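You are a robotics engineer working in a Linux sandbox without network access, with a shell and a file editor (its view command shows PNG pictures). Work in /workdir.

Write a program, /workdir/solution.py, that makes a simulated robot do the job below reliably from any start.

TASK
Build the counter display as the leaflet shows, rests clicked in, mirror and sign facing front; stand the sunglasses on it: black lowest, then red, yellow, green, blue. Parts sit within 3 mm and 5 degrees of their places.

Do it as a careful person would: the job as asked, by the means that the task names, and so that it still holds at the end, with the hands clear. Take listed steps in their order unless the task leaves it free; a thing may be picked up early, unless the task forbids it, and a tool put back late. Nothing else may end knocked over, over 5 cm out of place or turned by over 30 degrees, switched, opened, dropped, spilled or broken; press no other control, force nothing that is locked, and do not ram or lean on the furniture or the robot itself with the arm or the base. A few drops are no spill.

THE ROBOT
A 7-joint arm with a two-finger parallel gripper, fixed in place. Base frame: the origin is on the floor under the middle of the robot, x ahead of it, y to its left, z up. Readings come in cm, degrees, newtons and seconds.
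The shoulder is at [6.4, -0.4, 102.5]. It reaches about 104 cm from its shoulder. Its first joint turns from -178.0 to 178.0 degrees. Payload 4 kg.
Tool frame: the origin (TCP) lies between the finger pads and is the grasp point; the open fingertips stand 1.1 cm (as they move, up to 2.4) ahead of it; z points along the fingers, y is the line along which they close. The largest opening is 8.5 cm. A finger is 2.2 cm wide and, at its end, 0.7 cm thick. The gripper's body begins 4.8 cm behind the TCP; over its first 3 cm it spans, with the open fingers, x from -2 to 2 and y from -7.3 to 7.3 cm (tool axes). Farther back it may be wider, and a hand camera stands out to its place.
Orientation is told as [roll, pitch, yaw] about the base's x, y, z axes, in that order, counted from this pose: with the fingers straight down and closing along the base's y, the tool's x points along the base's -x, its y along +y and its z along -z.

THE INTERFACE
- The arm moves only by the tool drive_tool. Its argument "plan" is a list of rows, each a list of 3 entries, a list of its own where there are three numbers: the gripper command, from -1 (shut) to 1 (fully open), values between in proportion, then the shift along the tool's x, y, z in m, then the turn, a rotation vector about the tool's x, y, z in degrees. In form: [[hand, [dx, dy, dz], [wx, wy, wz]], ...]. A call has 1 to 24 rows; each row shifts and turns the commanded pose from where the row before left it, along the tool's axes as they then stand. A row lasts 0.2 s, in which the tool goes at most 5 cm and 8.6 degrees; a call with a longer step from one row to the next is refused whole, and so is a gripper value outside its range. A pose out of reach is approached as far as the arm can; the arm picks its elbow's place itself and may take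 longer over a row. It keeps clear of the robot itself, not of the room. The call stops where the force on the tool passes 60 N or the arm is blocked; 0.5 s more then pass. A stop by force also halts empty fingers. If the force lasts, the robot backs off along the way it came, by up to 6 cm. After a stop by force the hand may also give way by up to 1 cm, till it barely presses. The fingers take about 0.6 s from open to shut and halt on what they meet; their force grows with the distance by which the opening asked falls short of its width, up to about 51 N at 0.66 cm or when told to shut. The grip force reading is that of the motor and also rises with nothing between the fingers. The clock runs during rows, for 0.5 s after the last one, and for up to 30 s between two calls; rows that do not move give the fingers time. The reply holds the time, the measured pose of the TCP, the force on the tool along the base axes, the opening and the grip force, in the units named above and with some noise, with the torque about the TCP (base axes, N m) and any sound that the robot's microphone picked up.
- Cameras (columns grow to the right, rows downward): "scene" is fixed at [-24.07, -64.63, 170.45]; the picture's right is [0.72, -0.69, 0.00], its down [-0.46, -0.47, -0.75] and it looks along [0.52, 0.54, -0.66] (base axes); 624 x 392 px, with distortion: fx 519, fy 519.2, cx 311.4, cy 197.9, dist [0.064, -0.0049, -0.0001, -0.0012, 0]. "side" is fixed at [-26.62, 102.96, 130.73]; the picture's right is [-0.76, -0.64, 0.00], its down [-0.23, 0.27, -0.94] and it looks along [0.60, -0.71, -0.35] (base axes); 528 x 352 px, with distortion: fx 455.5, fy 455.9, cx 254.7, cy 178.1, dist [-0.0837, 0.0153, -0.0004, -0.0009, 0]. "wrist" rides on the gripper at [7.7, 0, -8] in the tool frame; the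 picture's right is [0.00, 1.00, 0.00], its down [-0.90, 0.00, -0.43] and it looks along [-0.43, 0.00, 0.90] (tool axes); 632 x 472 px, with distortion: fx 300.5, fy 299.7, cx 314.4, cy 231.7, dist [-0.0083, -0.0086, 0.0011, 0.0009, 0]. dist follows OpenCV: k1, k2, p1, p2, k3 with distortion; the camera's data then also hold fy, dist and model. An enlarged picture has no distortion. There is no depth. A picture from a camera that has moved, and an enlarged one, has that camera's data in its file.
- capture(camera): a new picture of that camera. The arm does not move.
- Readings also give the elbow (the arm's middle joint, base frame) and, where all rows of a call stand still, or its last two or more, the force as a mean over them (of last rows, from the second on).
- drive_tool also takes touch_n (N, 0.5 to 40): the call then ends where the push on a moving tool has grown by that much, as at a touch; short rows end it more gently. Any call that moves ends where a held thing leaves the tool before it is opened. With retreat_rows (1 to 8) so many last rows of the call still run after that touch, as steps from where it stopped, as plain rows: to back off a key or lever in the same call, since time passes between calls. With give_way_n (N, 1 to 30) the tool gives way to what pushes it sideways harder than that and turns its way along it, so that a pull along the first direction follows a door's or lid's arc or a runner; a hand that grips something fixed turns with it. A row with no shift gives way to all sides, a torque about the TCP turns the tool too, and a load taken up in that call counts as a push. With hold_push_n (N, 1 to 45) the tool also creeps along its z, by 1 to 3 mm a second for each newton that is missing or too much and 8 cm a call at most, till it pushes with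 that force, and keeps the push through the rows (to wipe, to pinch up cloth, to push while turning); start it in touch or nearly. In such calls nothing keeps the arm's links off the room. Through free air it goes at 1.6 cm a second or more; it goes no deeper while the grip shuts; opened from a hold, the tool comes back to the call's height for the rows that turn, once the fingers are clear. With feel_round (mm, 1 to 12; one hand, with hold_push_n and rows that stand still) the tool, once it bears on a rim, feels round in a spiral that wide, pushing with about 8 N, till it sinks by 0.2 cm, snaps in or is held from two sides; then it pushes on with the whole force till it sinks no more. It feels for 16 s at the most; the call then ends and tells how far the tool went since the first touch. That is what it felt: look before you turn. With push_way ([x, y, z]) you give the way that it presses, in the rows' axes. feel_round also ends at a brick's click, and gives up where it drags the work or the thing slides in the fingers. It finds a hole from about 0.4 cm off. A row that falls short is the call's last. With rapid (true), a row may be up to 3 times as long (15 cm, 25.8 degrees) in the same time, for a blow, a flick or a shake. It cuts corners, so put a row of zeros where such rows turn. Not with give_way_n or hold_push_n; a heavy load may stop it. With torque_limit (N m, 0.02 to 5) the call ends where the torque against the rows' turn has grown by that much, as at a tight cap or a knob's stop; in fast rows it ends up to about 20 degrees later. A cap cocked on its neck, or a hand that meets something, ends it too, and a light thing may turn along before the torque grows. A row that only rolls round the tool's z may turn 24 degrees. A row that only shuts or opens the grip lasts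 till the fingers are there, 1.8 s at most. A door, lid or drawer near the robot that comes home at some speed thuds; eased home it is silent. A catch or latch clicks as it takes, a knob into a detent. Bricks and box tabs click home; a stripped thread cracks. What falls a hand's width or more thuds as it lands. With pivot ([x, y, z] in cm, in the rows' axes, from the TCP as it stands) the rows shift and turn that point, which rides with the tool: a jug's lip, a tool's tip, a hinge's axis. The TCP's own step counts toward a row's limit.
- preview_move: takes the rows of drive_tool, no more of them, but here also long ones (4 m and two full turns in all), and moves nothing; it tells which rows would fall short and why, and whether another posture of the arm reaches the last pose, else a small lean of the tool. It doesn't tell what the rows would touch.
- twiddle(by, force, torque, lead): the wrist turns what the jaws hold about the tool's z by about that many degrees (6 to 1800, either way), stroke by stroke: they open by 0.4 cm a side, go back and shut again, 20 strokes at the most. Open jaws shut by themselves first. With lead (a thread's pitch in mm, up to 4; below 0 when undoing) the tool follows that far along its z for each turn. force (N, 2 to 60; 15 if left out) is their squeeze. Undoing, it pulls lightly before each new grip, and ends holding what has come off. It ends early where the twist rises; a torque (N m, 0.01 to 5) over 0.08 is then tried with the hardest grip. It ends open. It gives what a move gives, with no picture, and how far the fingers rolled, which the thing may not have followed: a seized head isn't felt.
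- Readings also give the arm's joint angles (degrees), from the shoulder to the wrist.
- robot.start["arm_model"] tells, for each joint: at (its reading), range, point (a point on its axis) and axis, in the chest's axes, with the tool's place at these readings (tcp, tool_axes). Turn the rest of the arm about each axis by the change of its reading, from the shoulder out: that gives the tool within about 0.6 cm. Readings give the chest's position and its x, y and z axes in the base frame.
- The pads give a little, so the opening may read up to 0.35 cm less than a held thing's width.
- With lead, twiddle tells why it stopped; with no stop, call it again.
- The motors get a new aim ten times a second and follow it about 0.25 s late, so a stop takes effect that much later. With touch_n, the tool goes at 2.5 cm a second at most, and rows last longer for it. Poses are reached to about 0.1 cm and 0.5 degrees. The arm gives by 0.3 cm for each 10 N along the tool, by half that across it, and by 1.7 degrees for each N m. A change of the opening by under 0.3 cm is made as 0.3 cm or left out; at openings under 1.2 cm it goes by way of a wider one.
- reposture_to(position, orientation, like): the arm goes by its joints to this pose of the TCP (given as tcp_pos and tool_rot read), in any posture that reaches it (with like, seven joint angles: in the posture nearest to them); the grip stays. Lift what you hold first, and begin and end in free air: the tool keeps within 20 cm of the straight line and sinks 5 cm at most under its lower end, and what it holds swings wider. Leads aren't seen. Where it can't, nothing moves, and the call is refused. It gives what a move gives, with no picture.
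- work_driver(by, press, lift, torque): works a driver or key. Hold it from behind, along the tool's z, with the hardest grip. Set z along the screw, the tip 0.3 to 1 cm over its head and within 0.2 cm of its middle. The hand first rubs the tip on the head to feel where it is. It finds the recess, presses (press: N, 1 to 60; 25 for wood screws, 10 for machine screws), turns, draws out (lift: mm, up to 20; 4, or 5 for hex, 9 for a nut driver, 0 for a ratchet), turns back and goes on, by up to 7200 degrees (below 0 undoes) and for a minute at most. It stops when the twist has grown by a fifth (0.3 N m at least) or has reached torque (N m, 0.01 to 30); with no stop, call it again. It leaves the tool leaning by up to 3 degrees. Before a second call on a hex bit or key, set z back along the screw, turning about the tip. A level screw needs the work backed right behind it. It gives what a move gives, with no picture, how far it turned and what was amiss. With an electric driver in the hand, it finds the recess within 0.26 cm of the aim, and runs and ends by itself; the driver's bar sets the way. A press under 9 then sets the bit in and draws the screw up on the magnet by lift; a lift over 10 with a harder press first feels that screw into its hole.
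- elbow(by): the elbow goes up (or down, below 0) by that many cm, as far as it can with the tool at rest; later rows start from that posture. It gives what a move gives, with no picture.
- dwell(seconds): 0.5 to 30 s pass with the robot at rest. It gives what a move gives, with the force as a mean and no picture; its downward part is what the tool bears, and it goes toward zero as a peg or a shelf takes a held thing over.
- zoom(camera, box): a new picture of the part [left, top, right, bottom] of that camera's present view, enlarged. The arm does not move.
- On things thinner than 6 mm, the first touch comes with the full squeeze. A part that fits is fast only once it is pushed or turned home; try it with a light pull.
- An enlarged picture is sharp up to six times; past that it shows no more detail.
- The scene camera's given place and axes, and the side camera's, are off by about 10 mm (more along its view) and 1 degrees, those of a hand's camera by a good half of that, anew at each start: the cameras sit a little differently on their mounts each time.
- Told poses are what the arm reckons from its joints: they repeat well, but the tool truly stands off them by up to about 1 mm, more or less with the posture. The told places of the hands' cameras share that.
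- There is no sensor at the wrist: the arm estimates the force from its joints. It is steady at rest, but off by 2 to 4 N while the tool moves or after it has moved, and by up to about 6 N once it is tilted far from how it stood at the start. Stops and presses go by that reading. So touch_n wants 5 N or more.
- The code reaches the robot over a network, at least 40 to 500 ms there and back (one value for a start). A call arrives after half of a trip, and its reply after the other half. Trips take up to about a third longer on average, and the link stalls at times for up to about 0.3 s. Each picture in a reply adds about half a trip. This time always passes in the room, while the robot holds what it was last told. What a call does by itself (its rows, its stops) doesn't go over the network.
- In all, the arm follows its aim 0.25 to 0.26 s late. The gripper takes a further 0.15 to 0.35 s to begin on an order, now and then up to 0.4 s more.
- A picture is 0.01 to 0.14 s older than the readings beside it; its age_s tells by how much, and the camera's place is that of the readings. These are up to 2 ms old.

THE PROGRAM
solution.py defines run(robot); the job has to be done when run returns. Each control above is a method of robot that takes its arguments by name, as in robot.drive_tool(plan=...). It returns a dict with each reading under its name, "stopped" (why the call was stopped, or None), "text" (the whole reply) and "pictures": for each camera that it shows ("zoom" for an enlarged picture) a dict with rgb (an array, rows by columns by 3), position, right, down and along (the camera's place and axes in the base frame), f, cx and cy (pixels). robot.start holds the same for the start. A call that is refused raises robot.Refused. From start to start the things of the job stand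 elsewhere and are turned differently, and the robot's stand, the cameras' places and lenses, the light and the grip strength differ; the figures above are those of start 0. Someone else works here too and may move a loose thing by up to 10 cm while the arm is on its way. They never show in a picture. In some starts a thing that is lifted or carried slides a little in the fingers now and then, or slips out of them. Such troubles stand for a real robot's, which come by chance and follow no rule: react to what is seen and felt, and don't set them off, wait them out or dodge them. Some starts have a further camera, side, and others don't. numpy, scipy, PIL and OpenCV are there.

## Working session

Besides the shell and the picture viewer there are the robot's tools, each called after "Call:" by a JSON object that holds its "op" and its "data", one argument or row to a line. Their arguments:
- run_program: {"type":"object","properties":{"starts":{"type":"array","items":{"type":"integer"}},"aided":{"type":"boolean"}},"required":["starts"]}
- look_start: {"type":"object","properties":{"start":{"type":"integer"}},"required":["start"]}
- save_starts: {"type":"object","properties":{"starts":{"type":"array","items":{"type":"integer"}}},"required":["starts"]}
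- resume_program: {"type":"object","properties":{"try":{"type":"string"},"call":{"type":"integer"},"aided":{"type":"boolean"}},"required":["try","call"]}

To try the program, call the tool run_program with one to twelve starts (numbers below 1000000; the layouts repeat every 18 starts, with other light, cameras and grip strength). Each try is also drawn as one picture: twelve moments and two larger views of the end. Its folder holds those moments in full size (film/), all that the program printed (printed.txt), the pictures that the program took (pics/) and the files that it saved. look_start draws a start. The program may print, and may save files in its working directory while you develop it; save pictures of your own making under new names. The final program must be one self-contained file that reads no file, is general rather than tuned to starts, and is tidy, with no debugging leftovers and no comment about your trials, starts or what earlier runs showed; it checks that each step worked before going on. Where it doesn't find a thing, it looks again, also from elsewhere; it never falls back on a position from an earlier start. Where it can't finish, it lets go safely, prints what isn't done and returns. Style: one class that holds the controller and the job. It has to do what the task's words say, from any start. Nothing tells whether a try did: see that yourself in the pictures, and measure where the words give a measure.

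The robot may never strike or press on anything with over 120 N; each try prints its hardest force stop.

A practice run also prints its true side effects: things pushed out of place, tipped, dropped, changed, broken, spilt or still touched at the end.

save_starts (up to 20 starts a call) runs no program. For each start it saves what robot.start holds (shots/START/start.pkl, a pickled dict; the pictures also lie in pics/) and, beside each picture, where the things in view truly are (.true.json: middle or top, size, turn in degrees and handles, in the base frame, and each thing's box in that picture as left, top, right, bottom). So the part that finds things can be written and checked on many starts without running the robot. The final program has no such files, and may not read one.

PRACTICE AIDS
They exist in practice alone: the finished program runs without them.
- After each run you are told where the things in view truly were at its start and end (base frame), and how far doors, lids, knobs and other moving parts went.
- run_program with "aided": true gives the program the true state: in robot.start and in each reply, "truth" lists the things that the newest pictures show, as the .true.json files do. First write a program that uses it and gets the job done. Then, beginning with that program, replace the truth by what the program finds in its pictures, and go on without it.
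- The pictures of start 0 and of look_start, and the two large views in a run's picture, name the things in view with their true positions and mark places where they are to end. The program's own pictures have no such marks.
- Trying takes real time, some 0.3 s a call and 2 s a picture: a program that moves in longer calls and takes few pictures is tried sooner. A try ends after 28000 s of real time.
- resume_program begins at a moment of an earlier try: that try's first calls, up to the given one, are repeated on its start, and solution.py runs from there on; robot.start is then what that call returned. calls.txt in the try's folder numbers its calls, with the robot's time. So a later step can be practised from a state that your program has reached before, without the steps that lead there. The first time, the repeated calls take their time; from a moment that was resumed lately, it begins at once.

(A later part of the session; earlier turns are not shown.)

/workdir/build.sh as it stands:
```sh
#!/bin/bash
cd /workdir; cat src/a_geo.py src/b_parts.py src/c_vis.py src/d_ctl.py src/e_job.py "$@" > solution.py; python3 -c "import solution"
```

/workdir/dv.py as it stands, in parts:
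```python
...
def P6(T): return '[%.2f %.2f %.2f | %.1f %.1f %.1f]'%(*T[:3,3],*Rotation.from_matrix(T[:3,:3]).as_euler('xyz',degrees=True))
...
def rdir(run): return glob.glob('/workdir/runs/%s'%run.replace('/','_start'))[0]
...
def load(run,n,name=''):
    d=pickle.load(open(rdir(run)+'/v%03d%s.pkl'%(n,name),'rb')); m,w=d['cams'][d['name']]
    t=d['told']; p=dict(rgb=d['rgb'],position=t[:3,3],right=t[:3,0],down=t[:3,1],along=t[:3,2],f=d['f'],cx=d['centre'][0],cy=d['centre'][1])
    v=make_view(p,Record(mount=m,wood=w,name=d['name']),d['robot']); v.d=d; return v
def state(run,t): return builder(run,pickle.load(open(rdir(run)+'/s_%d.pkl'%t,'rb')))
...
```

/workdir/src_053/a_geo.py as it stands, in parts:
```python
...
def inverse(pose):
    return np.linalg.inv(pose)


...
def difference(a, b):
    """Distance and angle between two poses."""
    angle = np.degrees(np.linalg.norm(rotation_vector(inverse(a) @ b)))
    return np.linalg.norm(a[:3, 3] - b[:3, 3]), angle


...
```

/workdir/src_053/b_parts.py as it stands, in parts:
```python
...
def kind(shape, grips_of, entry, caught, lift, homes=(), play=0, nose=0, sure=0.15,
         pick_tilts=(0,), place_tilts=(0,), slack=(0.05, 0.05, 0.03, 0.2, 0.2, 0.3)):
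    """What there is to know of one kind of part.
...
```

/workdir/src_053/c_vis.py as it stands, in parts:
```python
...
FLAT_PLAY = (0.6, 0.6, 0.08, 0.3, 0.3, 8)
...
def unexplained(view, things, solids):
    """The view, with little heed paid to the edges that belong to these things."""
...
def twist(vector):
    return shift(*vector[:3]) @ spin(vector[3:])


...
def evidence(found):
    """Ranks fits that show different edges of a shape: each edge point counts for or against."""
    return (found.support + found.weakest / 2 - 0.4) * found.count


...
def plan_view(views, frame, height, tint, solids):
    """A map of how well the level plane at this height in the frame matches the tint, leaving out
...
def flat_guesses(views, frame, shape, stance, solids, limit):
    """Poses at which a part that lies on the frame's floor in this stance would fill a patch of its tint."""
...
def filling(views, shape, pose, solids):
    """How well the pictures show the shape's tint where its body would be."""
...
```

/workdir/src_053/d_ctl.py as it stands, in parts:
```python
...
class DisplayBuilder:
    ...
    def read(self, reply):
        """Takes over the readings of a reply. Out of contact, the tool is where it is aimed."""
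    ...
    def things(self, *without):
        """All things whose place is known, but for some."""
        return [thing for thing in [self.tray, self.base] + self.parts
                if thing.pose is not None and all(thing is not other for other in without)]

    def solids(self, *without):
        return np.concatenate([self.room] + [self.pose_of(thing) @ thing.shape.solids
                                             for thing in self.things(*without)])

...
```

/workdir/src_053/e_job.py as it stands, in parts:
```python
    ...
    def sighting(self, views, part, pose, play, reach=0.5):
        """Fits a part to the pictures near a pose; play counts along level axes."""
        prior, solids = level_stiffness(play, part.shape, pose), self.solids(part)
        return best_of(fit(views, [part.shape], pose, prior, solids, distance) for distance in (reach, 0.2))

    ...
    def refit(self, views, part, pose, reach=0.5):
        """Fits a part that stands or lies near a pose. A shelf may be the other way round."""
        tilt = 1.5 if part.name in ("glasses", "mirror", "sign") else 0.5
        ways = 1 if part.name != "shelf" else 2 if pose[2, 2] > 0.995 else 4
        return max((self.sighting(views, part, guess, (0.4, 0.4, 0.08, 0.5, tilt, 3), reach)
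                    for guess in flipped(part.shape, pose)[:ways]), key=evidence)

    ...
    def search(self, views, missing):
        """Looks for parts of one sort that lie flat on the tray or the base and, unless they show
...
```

View /workdir/runs/055_start67/film.png

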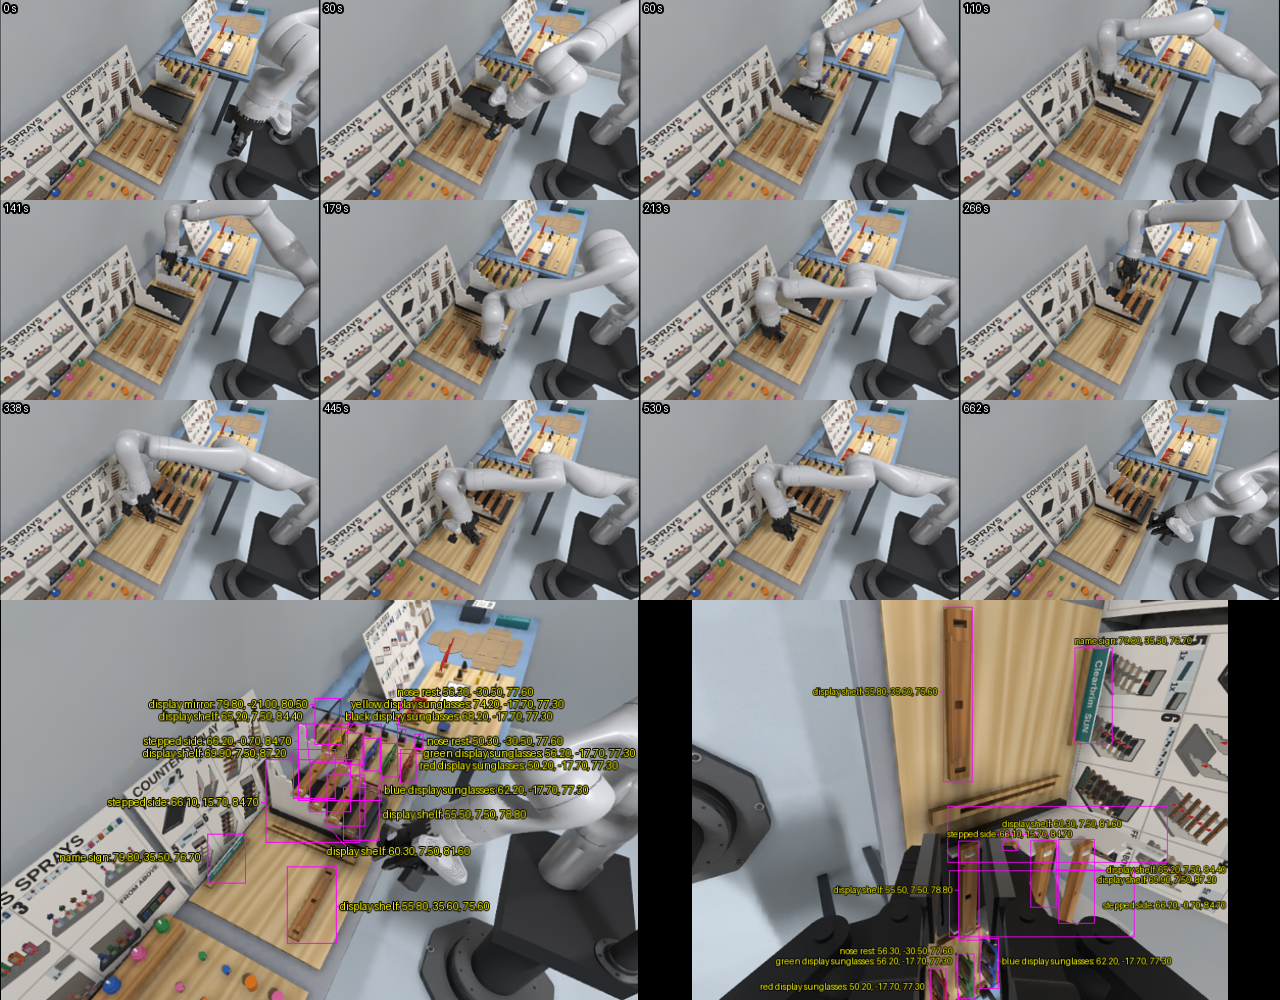

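```bash
cd /workdir && grep -n "stock\|search\|STOCK\|^tray\|^camera\|MOVE.*shelf\|seen shelf" runs/054_start67/log.txt | cut -c1-200 | head -70
```

```text
8:  stock not glasses False 0.17/0.08 397 [0.01 0.02 0.01 | 0.0 -0.3 -0.2] 
9:  stock not glasses False 0.16/0.07 377 [-0.02 -0.01 0.00 | 0.0 -0.0 -0.4] 
10:  stock not glasses False 0.14/0.07 418 [-0.03 -0.00 -0.01 | 0.0 -0.1 -0.1] 
11:  stock not glasses False 0.14/0.09 415 [-0.01 0.04 -0.01 | 0.0 -0.0 -0.4] 
12:  stock not glasses False 0.13/0.09 423 [0.01 -0.01 0.01 | 0.0 -0.0 -0.2] 
13:  search shelf   v7 33s [-9.52 27.97 0.04 | -0.0 0.0 0.1]  
14:  search shelf   v7 33s [-15.48 27.98 0.04 | 0.0 0.0 0.0]  
15:  search shelf   v7 33s [-4.40 24.78 0.03 | 0.0 0.0 2.8]  
16:  search shelf   v7 33s [2.48 27.97 0.03 | -0.0 -0.0 -0.1]  
17:  search shelf   v7 33s [8.51 27.97 -0.02 | 0.0 -0.1 -0.0]  
18:STOCK True 6 v7
19:  stock shelf  [-9.52 27.97 0.04 | -0.0 0.0 0.1] 
20:  stock shelf  [-15.48 27.98 0.04 | 0.0 0.0 0.0] 
21:  stock shelf  [-4.40 24.78 0.03 | 0.0 0.0 2.8] 
22:  stock shelf  [2.48 27.97 0.03 | -0.0 -0.0 -0.1] 
23:  stock shelf  [8.51 27.97 -0.02 | 0.0 -0.1 -0.0] 
24:  stock glasses black [2.70 -25.16 -0.04 | -0.0 3.9 -0.4] 
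25:  stock glasses red [-15.25 -25.16 0.03 | 0.0 3.3 -0.1] 
26:  stock glasses yellow [8.68 -25.20 0.05 | 0.1 3.9 -0.0] 
27:  stock glasses green [-9.33 -25.22 0.01 | 0.0 4.2 -0.4] 
28:  stock glasses blue [-3.30 -25.20 -0.05 | 0.0 3.5 -0.2] 
29:camera scene True 0.80 1259 [-0.88 0.21 -0.40 | -0.7 0.5 -0.6] [4.91 0.01 0.31]
30:camera side True 0.73 1455 [-0.18 0.68 1.47 | -0.3 0.0 -0.1] [ 4.95 -0.02  0.29]
31:tray [65.20 7.60 74.88 | 0.0 0.0 0.1] base [0.06 -0.01 0.00 | 0.0 0.0 0.0] mount [-0.15 -0.01 1.22 | -0.4 -0.0 -0.1] wood [4.85 0.03 0.31] True
72:MOVE t150 c68 shelf 0 from [-15.48 27.98 0.04 | 0.0 0.0 0.0] grip 3.0 [0.   0.   0.15] dir [ 0.  0. -1.] cam [-0. -1.  0.] tilts 0 0 cost 0.0 
74:   seen shelf True 0.82/0.81 249 [0.00 0.02 -0.01 | 0.1 0.0 -0.1] 
76:   seen shelf True 0.83/0.82 270 [0.01 -0.01 0.02 | -0.0 0.0 -0.1] 
94:MOVE t192 c92 shelf 1 from [2.48 27.97 0.03 | -0.0 -0.0 -0.1] grip 3.0 [0.   0.   0.15] dir [ 0.  0. -1.] cam [-0. -1.  0.] tilts 0 0 cost 0.0 
96:   seen shelf True 0.82/0.81 251 [0.07 0.00 -0.01 | 0.1 0.0 -0.0] 
98:   seen shelf True 0.83/0.81 271 [-0.02 -0.00 0.01 | 0.1 0.0 -0.0] 
105:  search shelf   v25 6s [2.49 28.08 0.02 | -0.1 -0.0 -0.6]  
106:STOCK True 3 v25
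107:  stock shelf  [2.49 28.08 0.02 | -0.1 -0.0 -0.6] 
108:MOVE t221 c109 shelf 1 from [2.49 28.08 0.02 | -0.1 -0.0 -0.6] grip 3.0 [0.   0.   0.15] dir [ 0.  0. -1.] cam [-0. -1.  0.] tilts 0 0 cost 0.0 
110:   seen shelf True 0.81/0.80 256 [0.04 0.03 -0.01 | 0.1 0.0 -0.0] 
112:   seen shelf True 0.82/0.81 269 [-0.02 -0.04 0.02 | 0.1 0.0 -0.0] 
130:MOVE t262 c133 shelf 2 from [8.51 27.98 -0.00 | -0.1 -0.2 0.0] grip 3.0 [0.   0.   0.53] dir [ 0.    0.34 -0.94] cam [-0. -1. -0.] tilts 0 0 cost 2.0 
132:   seen shelf True 0.80/0.79 276 [-0.01 0.04 0.03 | 0.2 0.0 -0.1] 
134:   seen shelf True 0.84/0.82 265 [-0.01 -0.00 0.03 | -0.0 0.0 0.0] 
152:MOVE t299 c157 shelf 3 from [-4.41 24.77 0.02 | 0.0 0.1 2.8] grip 3.0 [ 0.   -2.5   0.34] dir [ 0.    0.17 -0.98] cam [-0. -1. -0.] tilts 0 0 cost 2.1 
154:   seen shelf True 0.84/0.83 267 [0.01 0.02 0.02 | 0.1 0.0 -0.1] 
156:   seen shelf True 0.84/0.83 261 [0.03 -0.03 0.01 | -0.0 0.0 0.0] 
174:MOVE t335 c182 shelf 4 from [-9.51 27.97 0.03 | -0.1 -0.0 0.0] grip 3.0 [0.   0.   0.15] dir [ 0.  0. -1.] cam [-0. -1.  0.] tilts 0 0 cost 0.7 
176:   seen shelf True 0.79/0.77 256 [0.01 0.01 -0.01 | 0.1 0.0 -0.1] 
178:   seen shelf True 0.81/0.78 270 [0.02 -0.02 0.01 | -0.0 0.0 -0.0] 
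185:  search shelf   v45 7s [-9.75 27.87 0.03 | 0.0 -0.1 0.0]  
186:STOCK True 3 v45
187:  stock shelf  [-9.75 27.87 0.03 | 0.0 -0.1 0.0] 
188:MOVE t367 c200 shelf 4 from [-9.75 27.87 0.03 | 0.0 -0.1 0.0] grip 3.0 [0.   0.   0.15] dir [ 0.  0. -1.] cam [-0. -1.  0.] tilts 0 0 cost 0.7 
190:   seen shelf True 0.81/0.81 255 [0.01 0.02 -0.02 | 0.0 0.0 -0.1] 
192:   seen shelf True 0.83/0.80 269 [0.00 -0.03 0.02 | -0.0 0.0 -0.0] 
410:STOCK True 3 v90
411:  stock glasses yellow [8.71 -24.92 0.07 | 0.0 4.1 0.3] 
```

```bash
cd /workdir && cat > solution.py <<'E'
def run(robot):
    r=robot.start
    print(r['t'], r['tcp_pos'], r['tool_rot'], r['width'], r['force'])
E
```

```text
(no output)
```

Call:
{"op": "resume_program", "data": {
  "try": "053_start67",
  "call": 183
}}

```text
start 67: the program ran to its end; ended at 347 s after 0 calls; force stops 0; side effects: none; picture: runs/056_start67/film.png
truly, at the start (base frame, cm): stepped side middle [65.1, 21.2, 84.3], turned -90.0 degrees; stepped side middle [65.1, -6.2, 84.3], turned -90.0 degrees; display shelf middle [49.8, 35.5, 75.6], turned -90.0 degrees; black display sunglasses middle [68.1, -17.7, 77.3], turned -90.0 degrees; display shelf middle [55.8, 35.5, 75.6], turned -90.0 degrees; red display sunglasses middle [50.1, -17.7, 77.3], turned -90.0 degrees; display shelf middle [60.9, 32.3, 75.6], turned -87.0 degrees; yellow display sunglasses middle [74.1, -17.7, 77.3], turned -90.0 degrees; display shelf middle [67.8, 35.5, 75.6], turned -90.0 degrees; green display sunglasses middle [56.1, -17.7, 77.3], turned -90.0 degrees; display shelf middle [73.8, 35.5, 75.6], turned -90.0 degrees; blue display sunglasses middle [62.1, -17.7, 77.3], turned -90.0 degrees; display mirror middle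 [79.8, -21.0, 80.5], turned -90.0 degrees; name sign middle [79.8, 35.5, 76.7], turned -90.0 degrees; nose rest middle [50.3, -30.5, 77.6], turned -90.0 degrees; nose rest middle [56.3, -30.5, 77.6], turned -90.0 degrees
truly, at the end (base frame, cm): stepped side middle [66.1, 15.7, 84.7], turned -90.0 degrees; stepped side middle [66.2, -0.7, 84.7], turned -90.0 degrees; display shelf middle [55.5, 7.5, 78.8], turned -90.0 degrees; black display sunglasses middle [68.2, -17.7, 77.3], turned -90.0 degrees; display shelf middle [55.8, 35.5, 75.6], turned -90.0 degrees; red display sunglasses middle [50.2, -17.7, 77.3], turned -90.0 degrees; display shelf middle [69.9, 7.5, 87.2], turned -90.0 degrees; yellow display sunglasses middle [74.2, -17.7, 77.3], turned -90.0 degrees; display shelf middle [60.3, 7.5, 81.6], turned -90.0 degrees; green display sunglasses middle [56.2, -17.7, 77.3], turned -90.0 degrees; display shelf middle [65.2, 7.5, 84.4], turned -90.0 degrees; blue display sunglasses middle [62.2, -17.7, 77.3], turned -90.0 degrees; display mirror middle [79.8, -21.0, 80.5], turned -90.0 degrees; name sign middle [79.8, 35.5, 76.7], turned -90.0 degrees; nose rest middle [50.3, -30.5, 77.6], turned -90.0 degrees; nose rest middle [56.3, -30.5, 77.6], turned -90.0 degrees
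346.6 [57.99, 35.54, 77.96] [-18.2, -0.5, -89.9] 1.88 [-2.5, -3.2, -2.0]
```

```bash
cd /workdir && ./build.sh; export OMP_NUM_THREADS=1 && cat > t41.py <<'E'
exec(open('dv.py').read())
run=sys.argv[1]
s=state(run,min(int(f.split('s_')[-1][:-4]) for f in glob.glob(rdir(run)+'/s_*.pkl')))
V=[load(run,n) for n in range(2,8)]
for v in V: v.camera=s.wrist; v.pose=v.told@s.wrist.mount
M=[p for p in s.parts if p.name=='shelf']
for p in M: p.pose=None
p=M[0]
U=[unexplained(v,s.things(),s.solids()) for v in V]
standing=s.solids(s.tray)[len(s.room):]
for st in p.kind.stances:
    print('stance',P6(st))
    for g in flat_guesses(U,s.tray.pose,p.shape,st,standing,8):
        f=s.sighting(U,p,g,FLAT_PLAY,.6)
        if st[2,2]>.9 or f.support>.45: print('  ',P6(inverse(s.tray.pose)@g),P6(inverse(s.tray.pose)@f.pose),'%.2f/%.2f %d ev %.0f'%(f.support,f.weakest,f.count,evidence(f)))
m,seen,c=plan_view(U,s.tray.pose,.77,p.shape.body,standing)
cv2.imwrite('v/b.png',cv2.resize((m*255).astype(np.uint8),None,fx=3,fy=3))
E
python3 t41.py 054/67
```

```text
stance [0.06 0.00 0.00 | 0.0 0.0 0.0]
   [2.56 28.00 0.00 | 0.0 0.0 -0.0] [2.48 27.97 0.03 | -0.0 -0.0 -0.1] 0.79/0.76 440 ev 336
   [2.44 28.00 0.00 | 0.0 0.0 -180.0] [2.46 27.97 0.00 | 0.0 0.0 179.9] 0.72/0.67 377 ev 246
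   [8.56 28.00 0.00 | 0.0 0.0 -0.0] [8.51 27.97 -0.02 | 0.0 -0.1 -0.0] 0.84/0.84 441 ev 378
   [8.44 28.00 0.00 | 0.0 0.0 -180.0] [8.56 27.97 -0.10 | -0.0 0.0 180.0] 0.67/0.57 296 ev 164
   [-9.44 28.00 0.00 | 0.0 0.0 -0.0] [-9.52 27.97 0.04 | -0.0 0.0 0.1] 0.66/0.57 404 ev 220
   [-9.56 28.00 0.00 | 0.0 0.0 -180.0] [-9.50 27.97 -0.04 | -0.0 -0.0 -179.9] 0.60/0.57 324 ev 158
   [-4.31 24.75 0.00 | 0.0 0.0 -176.5] [-4.36 24.78 0.07 | -0.0 -0.1 -177.2] 0.69/0.56 395 ev 227
   [-4.19 24.75 0.00 | 0.0 0.0 3.5] [-4.40 24.78 0.03 | 0.0 0.0 2.8] 0.76/0.65 397 ev 272
   [-15.44 28.00 0.00 | 0.0 0.0 -0.0] [-15.48 27.98 0.03 | 0.0 0.0 0.0] 0.69/0.66 374 ev 230
   [-15.56 28.00 0.00 | 0.0 0.0 -180.0] [-15.47 27.98 0.02 | -0.0 -0.1 -180.0] 0.57/0.52 436 ev 188
   [-6.45 28.77 0.00 | 0.0 0.0 24.2] [-6.45 28.83 -0.00 | 0.0 -0.0 23.4] 0.22/0.15 407 ev -43
   [-6.55 28.73 0.00 | 0.0 0.0 -155.8] [-6.59 28.75 -0.01 | -0.0 0.0 -157.9] 0.22/0.15 408 ev -44
   [-7.05 23.97 0.00 | 0.0 0.0 -152.3] [-7.05 23.97 -0.00 | -0.0 -0.0 -152.3] 0.20/0.16 393 ev -45
   [-6.95 24.03 0.00 | 0.0 0.0 27.7] [-6.91 24.04 -0.01 | 0.0 -0.0 26.3] 0.23/0.18 395 ev -32
   [-4.25 -13.69 0.00 | 0.0 0.0 90.0] [-4.33 -13.70 -0.01 | 0.0 -0.0 90.0] 0.15/0.11 480 ev -95
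   [-4.25 -13.81 0.00 | 0.0 0.0 -90.0] [-4.24 -13.86 0.10 | 0.0 0.0 -90.0] 0.14/0.11 526 ev -108
stance [-0.48 0.00 1.50 | -0.0 90.0 0.0]
   [-14.73 28.00 1.50 | -0.0 90.0 0.0] [-14.86 27.92 1.46 | -175.6 90.0 -175.6] 0.47/0.27 334 ev 68
   [-14.73 28.25 1.50 | -0.0 90.0 0.0] [-14.86 28.51 1.46 | 171.5 90.0 171.6] 0.47/0.28 334 ev 72
stance [0.48 0.00 1.50 | 0.0 -90.0 0.0]
   [9.48 27.75 1.50 | -0.0 -90.0 0.0] [9.45 28.04 1.56 | -16.7 -89.9 16.2] 0.49/0.36 367 ev 97
stance [-0.16 0.00 1.20 | 180.0 12.4 180.0]
   [8.66 28.00 1.20 | 180.0 12.4 0.0] [8.78 27.95 1.08 | 180.0 12.4 0.1] 0.71/0.69 368 ev 240
   [8.34 28.00 1.20 | 180.0 12.4 -180.0] [8.32 27.96 1.11 | 180.0 12.3 179.8] 0.74/0.66 233 ev 157
   [-9.66 28.00 1.20 | 180.0 12.4 180.0] [-9.28 27.95 1.27 | 180.0 12.4 -179.5] 0.55/0.45 362 ev 137
   [-9.34 28.00 1.20 | 180.0 12.4 0.0] [-9.36 27.94 1.18 | 180.0 12.4 0.1] 0.59/0.56 291 ev 136
   [2.66 28.00 1.20 | 180.0 12.4 0.0] [2.71 27.95 1.20 | 180.0 12.4 -0.4] 0.64/0.60 365 ev 198
   [2.34 28.00 1.20 | 180.0 12.4 -180.0] [2.40 27.96 1.15 | 180.0 12.3 179.9] 0.75/0.71 335 ev 235
   [-15.66 28.00 1.20 | 180.0 12.4 180.0] [-15.35 27.96 1.16 | -180.0 12.4 180.0] 0.57/0.53 361 ev 155
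   [-15.34 28.00 1.20 | 180.0 12.4 0.0] [-15.27 27.96 1.17 | 179.9 12.3 1.1] 0.53/0.48 331 ev 121
   [-4.41 24.74 1.20 | -180.0 12.4 -176.5] [-4.53 24.77 1.16 | 180.0 12.3 -177.1] 0.56/0.40 284 ev 102
   [-4.09 24.76 1.20 | 180.0 12.4 3.5] [-4.10 24.79 1.18 | -180.0 12.3 2.8] 0.59/0.47 356 ev 153<sys>:0: UserWarning: Gimbal lock detected. Setting third angle to zero since it is not possible to uniquely determine all angles.
```

View /workdir/v/b.png

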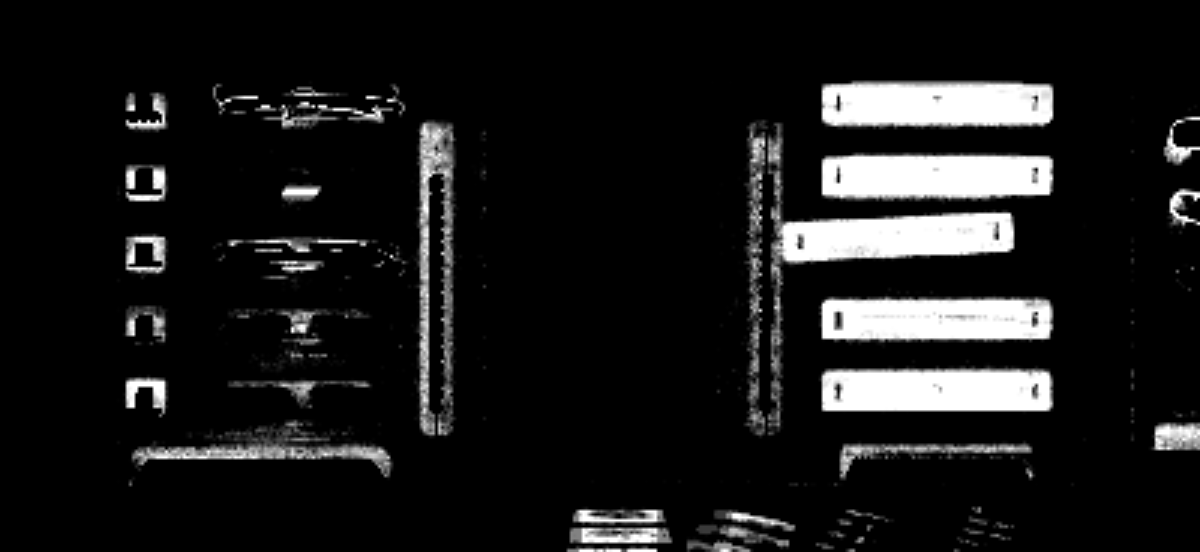

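```bash
cd /workdir && export OMP_NUM_THREADS=1 && cat > t42.py <<'E'
exec(open('dv.py').read())
import time
run=sys.argv[1]; up=float(sys.argv[2])
s=state(run,min(int(f.split('s_')[-1][:-4]) for f in glob.glob(rdir(run)+'/s_*.pkl')))
V=[load(run,n) for n in range(2,8)]
for v in V: v.camera=s.wrist; v.pose=v.told@s.wrist.mount
M=[p for p in s.parts if p.name=='shelf']
for p in M: p.pose=None
a=s.adopt
s.adopt=lambda v,m,f,l:a(v,m,f,l+up*(l>0))
t=time.time(); s.search(V,list(M)); print(run,'%.0fs'%(time.time()-t))
for p in M:
    f=s.refit(V,p,p.pose); print(P6(inverse(s.tray.pose)@p.pose),'%.2f/%.2f %d ev %.0f'%(f.support,f.weakest,f.count,evidence(f)))
E
python3 t42.py 054/67 0.01
```

```text
054/67 27s
[-9.52 27.97 0.04 | -0.0 0.0 0.1] 0.66/0.57 404 ev 221
[-15.48 27.98 0.04 | 0.0 0.0 0.0] 0.73/0.70 374 ev 253
[-4.40 24.78 0.03 | 0.0 0.0 2.8] 0.77/0.67 397 ev 283
[2.48 27.97 0.03 | -0.0 -0.0 -0.1] 0.79/0.76 440 ev 339
[8.51 27.97 -0.02 | 0.0 -0.1 -0.0] 0.84/0.83 377 ev 320
```

```bash
cd /workdir && export OMP_NUM_THREADS=1 && cat > t43.py <<'E'
exec(open('dv.py').read())
import time
run=sys.argv[1]
for seed in map(int,sys.argv[2:]):
    R=np.random.default_rng(seed)
    s=state(run,min(int(f.split('s_')[-1][:-4]) for f in glob.glob(rdir(run)+'/s_*.pkl')))
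    V=[load(run,n) for n in range(2,8)]
    s.wrist.mount=s.wrist.mount@twist(R.normal(0,[.02,.02,.03,.0007,.0007,.0007])); s.wrist.wood=s.wrist.wood+R.normal(0,[.02,.003,.005])
    for v in V: v.camera=s.wrist; v.pose=v.told@s.wrist.mount
    M=[p for p in s.parts if p.name=='shelf']; old=[p.pose for p in M]
    for p in M: p.pose=None
    c=s.credible
    def cred(v,p,f):
        r=c(v,p,f)
        if r: print('   adopt',P6(inverse(s.tray.pose)@f.pose),'%.2f/%.2f %d ev %.0f'%(f.support,f.weakest,f.count,evidence(f)))
        return r
    s.credible=cred
    t=time.time(); s.search(V,list(M)); print(run,seed,'%.0fs'%(time.time()-t))
    for p in M:
        if p.pose is None: print('LOST'); continue
        if min(max(np.divide(difference(o,p.pose),(.3,3))) for o in old)>1:
            f=s.refit(V,p,p.pose); print('WRONG',P6(inverse(s.tray.pose)@p.pose),'%.2f/%.2f %d ev %.0f'%(f.support,f.weakest,f.count,evidence(f)))
E
(python3 t43.py 054/67 1 2 3 > v/o1.txt 2>&1 &  python3 t43.py 054/67 4 5 6 > v/o2.txt 2>&1; wait); cat v/o1.txt v/o2.txt
```

```text
   adopt [8.53 27.93 -0.11 | -0.0 -0.1 -0.1] 0.80/0.79 359 ev 285
   adopt [2.48 27.93 -0.06 | -0.0 -0.0 -0.0] 0.78/0.77 359 ev 273
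   adopt [-4.37 24.74 0.01 | 0.0 -0.1 -177.2] 0.70/0.56 395 ev 229
   adopt [-15.50 27.94 -0.02 | -0.0 0.0 0.1] 0.72/0.70 292 ev 197
   adopt [-9.53 27.94 -0.05 | -0.0 -0.0 0.0] 0.68/0.61 324 ev 188
054/67 1 21s
WRONG [-4.37 24.74 0.01 | 0.0 -0.1 -177.2] 0.77/0.66 382 ev 270
   adopt [8.54 27.91 -0.12 | -0.0 -0.1 -0.2] 0.79/0.77 359 ev 277
   adopt [2.50 27.91 -0.07 | -0.0 -0.0 -0.0] 0.77/0.76 359 ev 270
   adopt [-4.36 24.72 -0.00 | 0.0 -0.1 -177.2] 0.69/0.55 395 ev 225
   adopt [-15.49 27.94 -0.04 | -0.0 0.0 0.0] 0.73/0.69 292 ev 196
   adopt [-9.52 27.93 -0.06 | -0.0 -0.0 0.0] 0.66/0.59 324 ev 181
054/67 2 19s
WRONG [-4.36 24.72 -0.00 | 0.0 -0.1 -177.2] 0.70/0.57 395 ev 232
   adopt [8.53 27.97 -0.01 | 0.0 -0.1 -0.0] 0.84/0.83 441 ev 377
   adopt [2.50 27.97 0.04 | -0.0 -0.0 -0.1] 0.78/0.76 440 ev 335
   adopt [-4.37 24.78 0.03 | 0.0 0.0 2.8] 0.76/0.64 397 ev 270
   adopt [-15.44 27.97 0.03 | -0.0 0.0 0.0] 0.69/0.66 374 ev 230
   adopt [-9.56 27.97 0.15 | -0.2 14.2 0.1] 0.63/0.55 439 ev 223
054/67 3 29s
   adopt [8.45 27.99 0.05 | 0.0 -0.1 -0.0] 0.84/0.83 443 ev 379
   adopt [2.44 28.00 0.09 | -0.0 0.0 -0.1] 0.77/0.74 440 ev 325
   adopt [-4.42 24.81 0.07 | 0.0 0.0 2.8] 0.75/0.65 397 ev 269
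   adopt [-15.48 28.01 0.10 | 0.0 -0.0 -0.0] 0.72/0.70 374 ev 251
   adopt [-9.52 27.99 0.24 | -0.8 0.1 0.1] 0.65/0.55 406 ev 216
054/67 4 28s
   adopt [8.53 27.98 0.02 | 0.0 -0.1 -0.0] 0.84/0.84 441 ev 378
   adopt [2.50 27.98 0.07 | -0.0 -0.0 -0.1] 0.78/0.75 440 ev 331
   adopt [-4.37 24.79 0.05 | 0.0 0.0 2.8] 0.75/0.63 397 ev 265
   adopt [-15.45 27.99 0.06 | 0.0 0.0 0.0] 0.70/0.68 374 ev 241
   adopt [-9.64 27.98 0.33 | -0.0 22.5 0.1] 0.61/0.57 437 ev 216
054/67 5 29s
   adopt [2.52 27.93 -0.03 | -0.0 -0.0 -0.1] 0.79/0.77 428 ev 331
   adopt [8.58 27.93 -0.08 | -0.0 -0.1 -0.2] 0.80/0.79 359 ev 284
   adopt [-4.38 24.74 -0.02 | -0.0 0.0 2.7] 0.76/0.63 397 ev 268
   adopt [-15.50 27.96 -0.03 | 0.0 0.0 0.0] 0.71/0.70 372 ev 245
   adopt [-9.53 27.95 -0.01 | -0.0 0.0 0.0] 0.66/0.58 404 ev 224
054/67 6 18s
```

```bash
cd /workdir && cat drops.py mkd.sh ed.py; sed -n 85,181p src/a_geo.py; sed -n 1,149p src/b_parts.py
```

```text
import random
WANT=dict(side=1,shelf=2,rest=2,sign=1,mirror=1,glasses=2)
class Dropper(Dev):
    def __init__(s,robot):
        super().__init__(robot); s.rng=random.Random(int(robot.start['pictures']['scene']['f']*1000)); s.armed=False
        s.todo={p for k,n in WANT.items() for p in s.rng.sample([p for p in PLACES if p[0]==k],n)}; s.count={}
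    def insert(s,move):
        s.armed=move.place in s.todo; s.todo.discard(move.place); s.what=move.place
        return super().insert(move)
    def run_rows(s,poses,**guards):
        if not(s.armed and s.held and not guards): return super().run_rows(poses,**guards)
        s.armed=False; poses=list(poses); k=s.rng.randrange(max(min(len(poses),16)-2,1)); batch=poses[:k+3]
        steps=[inverse(a)@b for a,b in zip([s.aim]+batch,batch)]; wide=(s.width+.5)/4.25-1
        plan=[[wide if i>=k else -1.,(q[:3,3]/100).tolist(),np.degrees(rotation_vector(q)).tolist()] for i,q in enumerate(steps)]
        s.read(s.robot.drive_tool(plan=plan)); s.read(s.robot.drive_tool(plan=[[-1.,[0,0,0],[0,0,0]]]*4))
        log('DROP c%d'%s.robot.n,*s.what,'row',k,'of',len(poses),s.rel(s.pose_of(s.held)),'w',s.width); s.stopped='dropped'; s.note('DROP',*s.what)
        pickle.dump(dict(call=s.robot.n,**s.state()),open('s_%.0f.pkl'%s.last['t'],'wb'))
        return False
    def choose(s,place):
        m=super().choose(place)
        if m is None: s.count[place]=s.count.get(place,0)+1
        if s.count.get(place,0)>1: raise StopIteration(place)
        return m
    def fill(s):
        while True:
            try:
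                if super().fill(): return True
                place=next(p for p in s.open_places() if p not in s.built)
            except StopIteration as e: place=e.value
            s.note('GAVE UP',*place); log('GAVE UP',*place)
            if place[0] in('side',): return False
            gone=[place]+([('rest',place[1]),('glasses',place[1])] if place[0]=='shelf' else [])
            PLACES[:]=[p for p in PLACES if p not in gone]
            keep=[p for p in s.parts if not(p.pose is None and p.name==place[0])]; s.parts=keep
    def note(s,*a):
        if a[0] not in('thud','noclick','lost','nomove'): Dev.notes.append(' '.join(map(str,a)).replace('glasses','gl').replace('unseated','uns'))
DisplayBuilder=Dropper
#!/bin/bash
# mkd.sh RUN T SEED NAME... : resume, and let go of each named part once on its way
R=$1; T=$2; S=$3; shift 3
cat > e1.py <<EOT
Dev0=Dev
@guarded
def run(robot):
    s=resumed(robot,'$R',$T); s.__class__=Dropper; s.rng=random.Random($S); s.armed=False; s.count={}
    s.todo={p for p in PLACES if p not in s.built and p[0] in '$*'}
    PLACES[:]=[p for p in PLACES if p in s.built or p in s.todo]
    print(s.fill())
    s.finish()
EOT
./build.sh devhook.py drops.py resume.py e1.py; rm -f log.txt moves.txt
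def sub(f,a,b,n=1):
    f='/workdir/src/'+{'a':'a_geo','b':'b_parts','c':'c_vis','d':'d_ctl','e':'e_job'}[f]+'.py' if len(f)==1 else f
    s=open(f).read(); assert s.count(a)>=1,(f,a); open(f,'w').write(s.replace(a,b,n))
def between(f,a,b,new):
    f='/workdir/src/'+{'a':'a_geo','b':'b_parts','c':'c_vis','d':'d_ctl','e':'e_job'}[f]+'.py' if len(f)==1 else f
    s=open(f).read(); i=s.index(a); j=s.index(b,i+1); open(f,'w').write(s[:i]+new+s[j:])
    """For each set of boxes in bodies, its gap to the obstacles (negative inside), up to limit."""
    gaps = np.full(len(bodies), limit)
    centre, extent = bodies[..., :3, 3], np.abs(bodies[..., :3, :3]).sum(-1)
    middle, size = obstacles[:, :3, 3], np.abs(obstacles[:, :3, :3]).sum(-1)
    low, high = (centre - extent).min((0, 1)) - limit, (centre + extent).max((0, 1)) + limit
    near = ((middle + size > low) & (middle - size < high)).all(1)
    obstacles, middle, size = obstacles[near], middle[near], size[near]
    apart = np.abs(centre[:, :, None] - middle) - extent[:, :, None] - size
    body, piece, other = np.nonzero((apart < limit).all(-1))
    if len(body):
        a, b = bodies[body, piece, :3].swapaxes(1, 2), obstacles[other, :3].swapaxes(1, 2)
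        crossed = np.cross(a[:, :3, None], b[:, None, :3]).reshape(-1, 9, 3)
        axes = np.concatenate([a[:, :3], b[:, :3], crossed], 1)
        axes /= np.maximum(np.linalg.norm(axes, axis=2, keepdims=True), 1e-9)
        spans = np.abs(axes @ np.concatenate([a[:, :3], b[:, :3]], 1).swapaxes(1, 2)).sum(2)
        gap = np.abs((axes * (a[:, 3] - b[:, 3])[:, None]).sum(2)) - spans
        np.minimum.at(gaps, body, np.where(spans > 1e-3, gap, -np.inf).max(1))
    return gaps


def first_hit(starts, ends, solids, skin=0.03):
    """For straight lines, the share of each that lies before the first of the solid boxes."""
    half = np.linalg.norm(solids[:, :3, :3], axis=1)
    axes = solids[:, :3, :3] / half[:, None]
    origin = (np.atleast_2d(starts) - solids[:, None, :3, 3]) @ axes
    ray = (ends - starts) @ axes
    ray[np.abs(ray) < 1e-9] = 1e-9
    half = np.maximum(half - skin, 1e-3)[:, None]
    first, second = (-half - origin) / ray, (half - origin) / ray
    enter, leave = np.minimum(first, second).max(2), np.maximum(first, second).min(2)
    return np.where((enter < leave) & (leave > 0), enter, np.inf).min(0, initial=np.inf)


def hidden(eye, points, solids, skin=0.03):
    return first_hit(eye, points, solids, skin) < 1


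def beam(start, end, radius):
    """A box that joins two points."""
    way = end - start
    frame = shift(*start)
    frame[:3, :3] = Rotation.align_vectors([way], [(0, 0, 1)])[0].as_matrix()
    return frame @ boxes((-radius, radius, -radius, radius, -radius, np.linalg.norm(way) + radius))


# ---------------------------------------------------------------------------- the hand

DOWN = np.diag([-1.0, 1.0, -1.0, 1.0])


def tip_ahead(width):
    """How far the fingertips stand ahead of the TCP at this opening."""
    return np.sqrt(5.75 ** 2 - (width / 2 - 0.57) ** 2) - 3.32


def hand_boxes(width):
    """The hand at this opening, in the tool frame. The first four boxes are the fingers."""
    def link(start, end, radius, half_x):
        way = end - start
        length = np.linalg.norm(way)
        return (shift(0, *start) @ turn("x", np.degrees(np.arctan2(way[1], way[0])))
                @ boxes((-half_x, half_x, -radius / 2, length + radius / 2, -radius, radius)))

    inner, tip = width / 2, tip_ahead(width)
    pivot = np.array([inner + 0.75, tip - 4.45])
    outer = pivot + (1.8, -0.65)
    swing = 0.8 * (1 - width / 8.5) - 0.13
    knuckle = np.array([3.06 + 3.18 * np.cos(swing), -8.37 + 3.18 * np.sin(swing)])
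    finger = boxes((-1.1, 1.1, inner, inner + 0.7, tip - 3.75, tip),
                   (-1.1, 1.1, inner + 0.7, inner + 1.3, tip - 4.4, tip - 0.65))
    links = np.concatenate([link(pivot + (0.2, 0.7), outer, 0.55, 1.4),
                            link(outer, knuckle, 0.55, 1.2),
                            link(knuckle, np.array([3.06, -8.37]), 0.65, 1.2),
                            link(pivot, np.array([1.32, -7.77]), 0.55, 1.95)])
    body = boxes((-2, 2, -4.2, 4.2, -10.2, -4.8), (-3.75, 3.75, -3.75, 3.75, -14, -8.3),
                 (-5.4, -3.1, -1.5, 1.5, -12.2, -8.3), (3, 7.6, -4.8, 4.8, -16.4, -14.1),
                 (-4.6, 4.6, -4.6, 4.6, -36, -14), (3.7, 9.7, -1.4, 1.4, -11.7, -8.3))
    other = turn("z", 180)
    return np.concatenate([finger, other @ finger, links, other @ links, body])


def attitude(pose):
    """Splits a tool orientation into its lean from the vertical and its turn about it."""
    axis = np.cross([0, 0, -1], pose[:3, 2])
    angle = np.arccos(np.clip(-pose[2, 2], -1, 1))
    lean = axis * angle / max(np.linalg.norm(axis), 1e-9)
    upright = spin(-lean) @ pose @ DOWN
    return lean, np.degrees(np.arctan2(upright[1, 0], upright[0, 0]))


def glide(start, end, shares, extra_turn=0):
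    """Poses on the way between two poses; extra_turn adds whole turns about the vertical."""
    (lean, heading), (new_lean, new_heading) = attitude(start), attitude(end)
    swing = (new_heading - heading + 180) % 360 - 180 + 360 * extra_turn
    return [shift(*(start[:3, 3] + (end[:3, 3] - start[:3, 3]) * share))
            @ spin(lean + (new_lean - lean) * share) @ turn("z", heading + swing * share) @ DOWN
            for share in shares]


# ---------------------------------------------------------------------------- the kit

STEP_RUN, STEP_RISE = 4.8, 2.8
BASE_HEIGHT = 1.6
GLASSES_ORDER = ("black", "red", "yellow", "green", "blue")

# Ranges of brightness, redness and yellowness (see tones), counted from those of the tray.
TINTS = {"wood": [(-1.3, 0.7, -0.06, 0.12, -0.13, 0.35)],
         "teak": [(-1.3, 0.5, 0.04, 0.3, -0.2, 0.5)],
         "white": [(-0.8, 1.5, -0.1, 0.1, -0.55, -0.12)], "bright white": [(-0.1, 1.5, -0.1, 0.1, -0.55, -0.1)],
         "white and teal": [(-1.5, 1.5, -2, 0.1, -0.7, -0.12)], "teal": [(-2.5, 1, -3, -0.11, -0.9, -0.1)],
         "black": [(-4, -0.15, -0.14, 0.12, -0.55, -0.15), (-4, -1.15, -0.14, 0.12, -0.55, 0.05)],
         "smoked": [(-4, -0.15, -0.14, 0.12, -0.55, -0.15), (-4, -0.75, -0.14, 0.08, -0.55, 0.12)],
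         "red": [(-2, 1, 0.3, 4, -0.7, 0.3)], "yellow": [(-1.5, 1, -1.5, -0.1, 0.45, 4)],
         "green": [(-2, 1, -4, -0.25, -0.35, 0.42)], "blue": [(-2, 1, -0.6, 0.25, -4, -0.52)]}


def chain(points):
    points = np.array(points, float)
    return np.stack([points[:-1], points[1:]], 1)


def rectangle(x0, x1, y0, y1, z):
    return chain([(x0, y0, z), (x1, y0, z), (x1, y1, z), (x0, y1, z), (x0, y0, z)])


def box_edges(x0, x1, y0, y1, z0, z1):
    uprights = [((x, y, z0), (x, y, z1)) for x in (x0, x1) for y in (y0, y1)]
    return np.concatenate([rectangle(x0, x1, y0, y1, z0), rectangle(x0, x1, y0, y1, z1), uprights])


def plate_edges(outline, axis, half):
    """The edges of a plate with this outline, whose thickness runs along the given axis."""
    faces = [np.insert(np.array(outline, float), axis, depth, axis=1) for depth in (-half, half)]
    return np.concatenate([chain(face) for face in faces] + [np.stack(faces, 1)])


def mirrored(outline):
    """A closed outline from its half at positive y."""
    return outline + [(-y, z) for y, z in outline[::-1]] + outline[:1]


def centre_of(shape):
    return np.average(shape.solids[:, :3, 3], 0, np.abs(np.linalg.det(shape.solids)))


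def model(tint, solids, edges, body=None, pivot=None, spine=None):
    """A shape. Its edges have its tint; its body may look different. Turned over about its pivot,
    it looks much the same; its most striking line runs through the spine along y."""
    shape = Record(solids=boxes(*solids), edges=np.concatenate(edges), tint=TINTS[tint], body=TINTS[body or tint])
    return altered(shape, pivot=pivot or centre_of(shape), spine=spine or centre_of(shape))


def base_model():
    rim = [np.array([((-13.9, y, z), (13.9, y, z)), ((x, -8.9, z), (x, 8.9, z))])
           for x, y in ((-14.5, -9.5), (14.5, 9.5)) for z in (0, -BASE_HEIGHT)]
    slots = [rectangle(-8.66, 11.66, y - 0.44, y + 0.44, 0) for y in (-8.2, 8.2)]
    slots.append(rectangle(-13.69, -13.11, -7.18, 7.18, 0))
    return model("black", [(-14.5, 14.5, -9.5, 9.5, -BASE_HEIGHT, 0)], rim + slots)


def side_model():
    outline, solids = [(-9.4, 0), (-9.4, 1.1), (-13, 1.1)], [(-9.4, 10.6, -0.3, 0.3, 0, 1.2)]
    for step in range(5):
        x, z = -13 + STEP_RUN * step, 2.7 + STEP_RISE * step
        outline += [(x, z), (x + 1.6, z), (x + 1.6, z + 0.85), (x + 1.72, z + 0.97),
                    (x + 3.08, z + 0.97), (x + 3.2, z + 0.85), (x + 3.2, z), (x + STEP_RUN, z)]
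        solids += [(x, 13, -0.3, 0.3, 1.1, z), (x + 1.6, x + 3.2, -0.3, 0.3, z - 0.1, z + 0.85)]
    outline += [(11, 18.6), (11.82, 18.6), (11.82, 16.2), (12.18, 16.2), (12.18, 18.6),
                (13, 18.6), (13, 1.1), (10.6, 1.1), (10.6, 0), (-9.4, 0)]
    solids.append((11, 13, -0.3, 0.3, 1.1, 18.6))
    return model("white", solids, [plate_edges(outline, 1, 0.3)], "bright white")


def shelf_model():
    board, lip = (-1.5, 1.5, -9.5, 9.5, 0, 0.9), (-1.5, -1.24, -7, 7, 0.9, 1.5)
    holes = [rectangle(-0.83, 0.83, y - 0.35, y + 0.35, z) for y in (-8.2, 8.2) for z in (0, 0.9)]
    holes.append(rectangle(-0.6, 0.4, -0.45, 0.45, 0.9))
    return model("teak", [board, lip], [box_edges(*board), rectangle(*lip[:4], 1.5)] + holes)


def rest_model():
    pieces = [(0.7, 1, -1.4, 1.4, 0, 4.2), (-1, 0.7, -0.6, 0.6, 0, 1.9),
              (-0.48, 0.48, -0.4, 0.4, -0.7, 0)]
    rounding = np.tile((0.018, -0.018), 3)
    return model("black", pieces, [box_edges(*piece + rounding) for piece in pieces], pivot=(0.85, 0, 2.1))


def sign_model():
    plate = (-0.15, 0.15, -7, 7, 0, 3.4)
    return model("white and teal", [plate], [box_edges(*plate)])


def mirror_model():
    outline = mirrored([(7.82, 0), (7.82, 1.4), (8.58, 1.4), (8.58, 0), (9.5, 0), (9.5, 10.2),
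                        (9.27, 10.77), (8.7, 11)])
    return model("black", [(-0.15, 0.15, -9.5, 9.5, 0, 11)], [plate_edges(outline, 0, 0.15)])


def glasses_model():
    outline = np.array(mirrored([
        (0, 3.5), (0.62, 3.35), (0.9, 2.2), (1.33, 0.85), (1.85, 0.26), (2.7, 0.03), (4.2, 0),
        (5.45, 0.2), (6.0, 0.62), (6.3, 1.55), (6.45, 3.45), (6.8, 3.45), (6.8, 4.25),
        (6.4, 4.25), (6.1, 4.6), (5.1, 4.8), (3.3, 4.82), (1.5, 4.77), (0.9, 4.6), (0.65, 4.2),
        (0, 4.2)]))
    frame = plate_edges(outline, 0, 0.2)
    frame[..., 0] += 0.0135 * frame[..., 1] ** 2 - 0.35
    lenses = [(-0.5, -0.15, 1.1 * s, 3.8 * s, 0.2, 4.7) for s in (-1, 1)]
    lenses += [(-0.2, 0.15, 3.8 * s, 6.1 * s, 0.4, 4.6) for s in (-1, 1)]
    temples = [plate_edges([(x, y), (x + 0.22, y), (tip + 0.22, -0.37 * y), (tip, -0.37 * y), (x, y)], 2, 0.32)
               + (0, 0, 3.88) for x, y, tip in ((0.5, 6.7, 0.42), (0.58, -6.7, 0.76))]
    pieces = lenses + [(0.52, 0.9, -6.6, 6.6, 3.58, 4.18)]
    return model("black", pieces, [frame] + temples, "smoked", spine=(0.2, 0, 4.1))


def tray_model():
    """The tray that the kit comes on, with its holders; the origin is under the base."""
    holders = [(-13.2, 12, y - 1.1, y + 1.1, 0, 1.15) for y in (-13.7, 13.7)]
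    holders += [(13.4, 15.6, 20, 36, 0, 1.0), (13.4, 15.6, -39, -18, 0, 2.2)]
    sockets = []
    for x in range(-15, 10, 6):
        holders += [(x - 1.4, x + 1.4, -39.5, -36.5, 0, 0.9),
                    (x + 1.03, x + 1.3, -26.6, -23.8, 0, 4.2),
                    (x - 0.7, x + 1.03, -25.75, -24.65, 0, 1.8),
                    (x - 1.0, x - 0.75, -31.2, -19.2, 0, 0.6)]
        sockets.append(rectangle(x - 0.55, x + 0.55, -38.48, -37.52, 0.9))
    pieces = holders + [(-17.5, 16.5, -40.4, 40.4, -0.9, 0)]
    return model("wood", pieces, [box_edges(*piece) for piece in pieces] + sockets)


def moved(shape, pose):
    """The shape as seen from a frame in which it has this pose."""
    return Record(solids=pose @ shape.solids, edges=apply(pose, shape.edges), tint=shape.tint)


BASE_SEAT = shift(0, 0, BASE_HEIGHT)
BASE, TRAY = moved(base_model(), BASE_SEAT), tray_model()

# The table, the leaflet that leans behind the tray, and the neighbouring work, in the tray's frame.
SURROUNDINGS = np.concatenate([
    boxes((-20.5, 40, -50, 50, -10, -0.9), (-21, 40, 45, 120, -10, 12), (-40, 40, -120, -52, -10, 30)),
    shift(17.1) @ turn("y", 14.6) @ boxes((0, 3, -5, 90, -1, 30))])


def stances_of(shape):
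    """The poses in which a shape lies steadily on a level top, its centre over the origin."""
    points, centre, poses = shape.edges.reshape(-1, 3), centre_of(shape), []
```

```bash
cd /workdir && export OMP_NUM_THREADS=1 && cat > t44.py <<'E'
exec(open('dv.py').read())
for run in ('042/46','042/47','042/48','054/61','054/67','054/69','054/78'):
    s=state(run,min(int(f.split('s_')[-1][:-4]) for f in glob.glob(rdir(run)+'/s_*.pkl')))
    V=[load(run,n) for n in range(2,8)]
    for v in V: v.camera=s.wrist; v.pose=v.told@s.wrist.mount
    out=[]
    for p in s.parts:
        f=s.refit(V,p,p.pose)
        out.append('%s %.2f/%.2f'%(p.name[:2],f.support,filling(V,p.shape,f.pose,s.solids(p))))
    print(run,' '.join(out))
E
python3 t44.py
```

```text
042/46 si 0.76/0.87 si 0.81/0.89 sh 0.71/1.00 sh 0.76/0.92 sh 0.76/0.91 sh 0.78/1.00 sh 0.82/0.99 re 0.67/0.55 re 0.62/0.52 re 0.63/0.63 re 0.69/0.79 re 0.65/0.82 si 0.88/1.00 mi 0.80/0.12 gl 0.59/0.64 gl 0.71/0.80 gl 0.64/0.70 gl 0.68/0.67 gl 0.65/0.75
042/47 si 0.77/0.87 si 0.79/0.59 sh 0.65/0.97 sh 0.69/0.91 sh 0.75/0.89 sh 0.77/0.93 sh 0.84/0.94 re 0.77/0.99 re 0.68/0.65 re 0.67/0.79 re 0.73/0.91 re 0.69/0.90 si 0.88/1.00 mi 0.71/0.06 gl 0.62/0.78 gl 0.71/0.80 gl 0.63/0.69 gl 0.69/0.74 gl 0.66/0.76
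042/48 si 0.77/0.81 si 0.82/0.61 sh 0.70/0.94 sh 0.72/1.00 sh 0.78/0.91 sh 0.82/0.93 sh 0.83/0.99 re 0.70/0.72 re 0.69/0.61 re 0.72/0.77 re 0.74/0.88 re 0.73/0.91 si 0.88/1.00 mi 0.80/0.10 gl 0.65/0.72 gl 0.72/0.80 gl 0.66/0.73 gl 0.70/0.69 gl 0.66/0.80
054/61 si 0.80/0.79 si 0.83/0.99 sh 0.76/0.91 sh 0.78/1.00 sh 0.80/0.96 sh 0.87/0.98 sh 0.83/1.00 re 0.64/0.32 re 0.71/0.60 re 0.64/0.43 re 0.68/0.54 re 0.67/0.74 si 0.89/1.00 mi 0.81/0.02 gl 0.66/0.66 gl 0.73/0.73 gl 0.68/0.69 gl 0.70/0.81 gl 0.67/0.68
054/67 si 0.74/0.84 si 0.80/0.96 sh 0.66/1.00 sh 0.73/1.00 sh 0.77/1.00 sh 0.79/0.98 sh 0.84/1.00 re 0.61/0.40 re 0.59/0.47 re 0.58/0.55 re 0.66/0.73 re 0.62/0.80 si 0.76/1.00 mi 0.78/0.10 gl 0.53/0.66 gl 0.67/0.78 gl 0.60/0.71 gl 0.67/0.71 gl 0.62/0.75
054/69 si 0.79/0.77 si 0.82/0.95 sh 0.78/0.99 sh 0.74/1.00 sh 0.75/0.95 sh 0.80/0.89 sh 0.84/1.00 re 0.67/0.40 re 0.85/0.98 re 0.63/0.50 re 0.84/0.88 re 0.72/0.86 si 0.89/1.00 mi 0.83/0.05 gl 0.60/0.60 gl 0.73/0.78 gl 0.65/0.71 gl 0.72/0.65 gl 0.68/0.75
054/78 si 0.78/0.69 si 0.82/0.45 sh 0.72/0.98 sh 0.71/0.99 sh 0.84/0.90 sh 0.82/0.86 sh 0.83/0.99 re 0.69/0.64 re 0.74/0.71 re 0.68/0.74 re 0.71/0.84 re 0.73/0.91 si 0.81/1.00 mi 0.74/0.28 gl 0.65/0.67 gl 0.75/0.67 gl 0.66/0.74 gl 0.71/0.82 gl 0.69/0.85
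```

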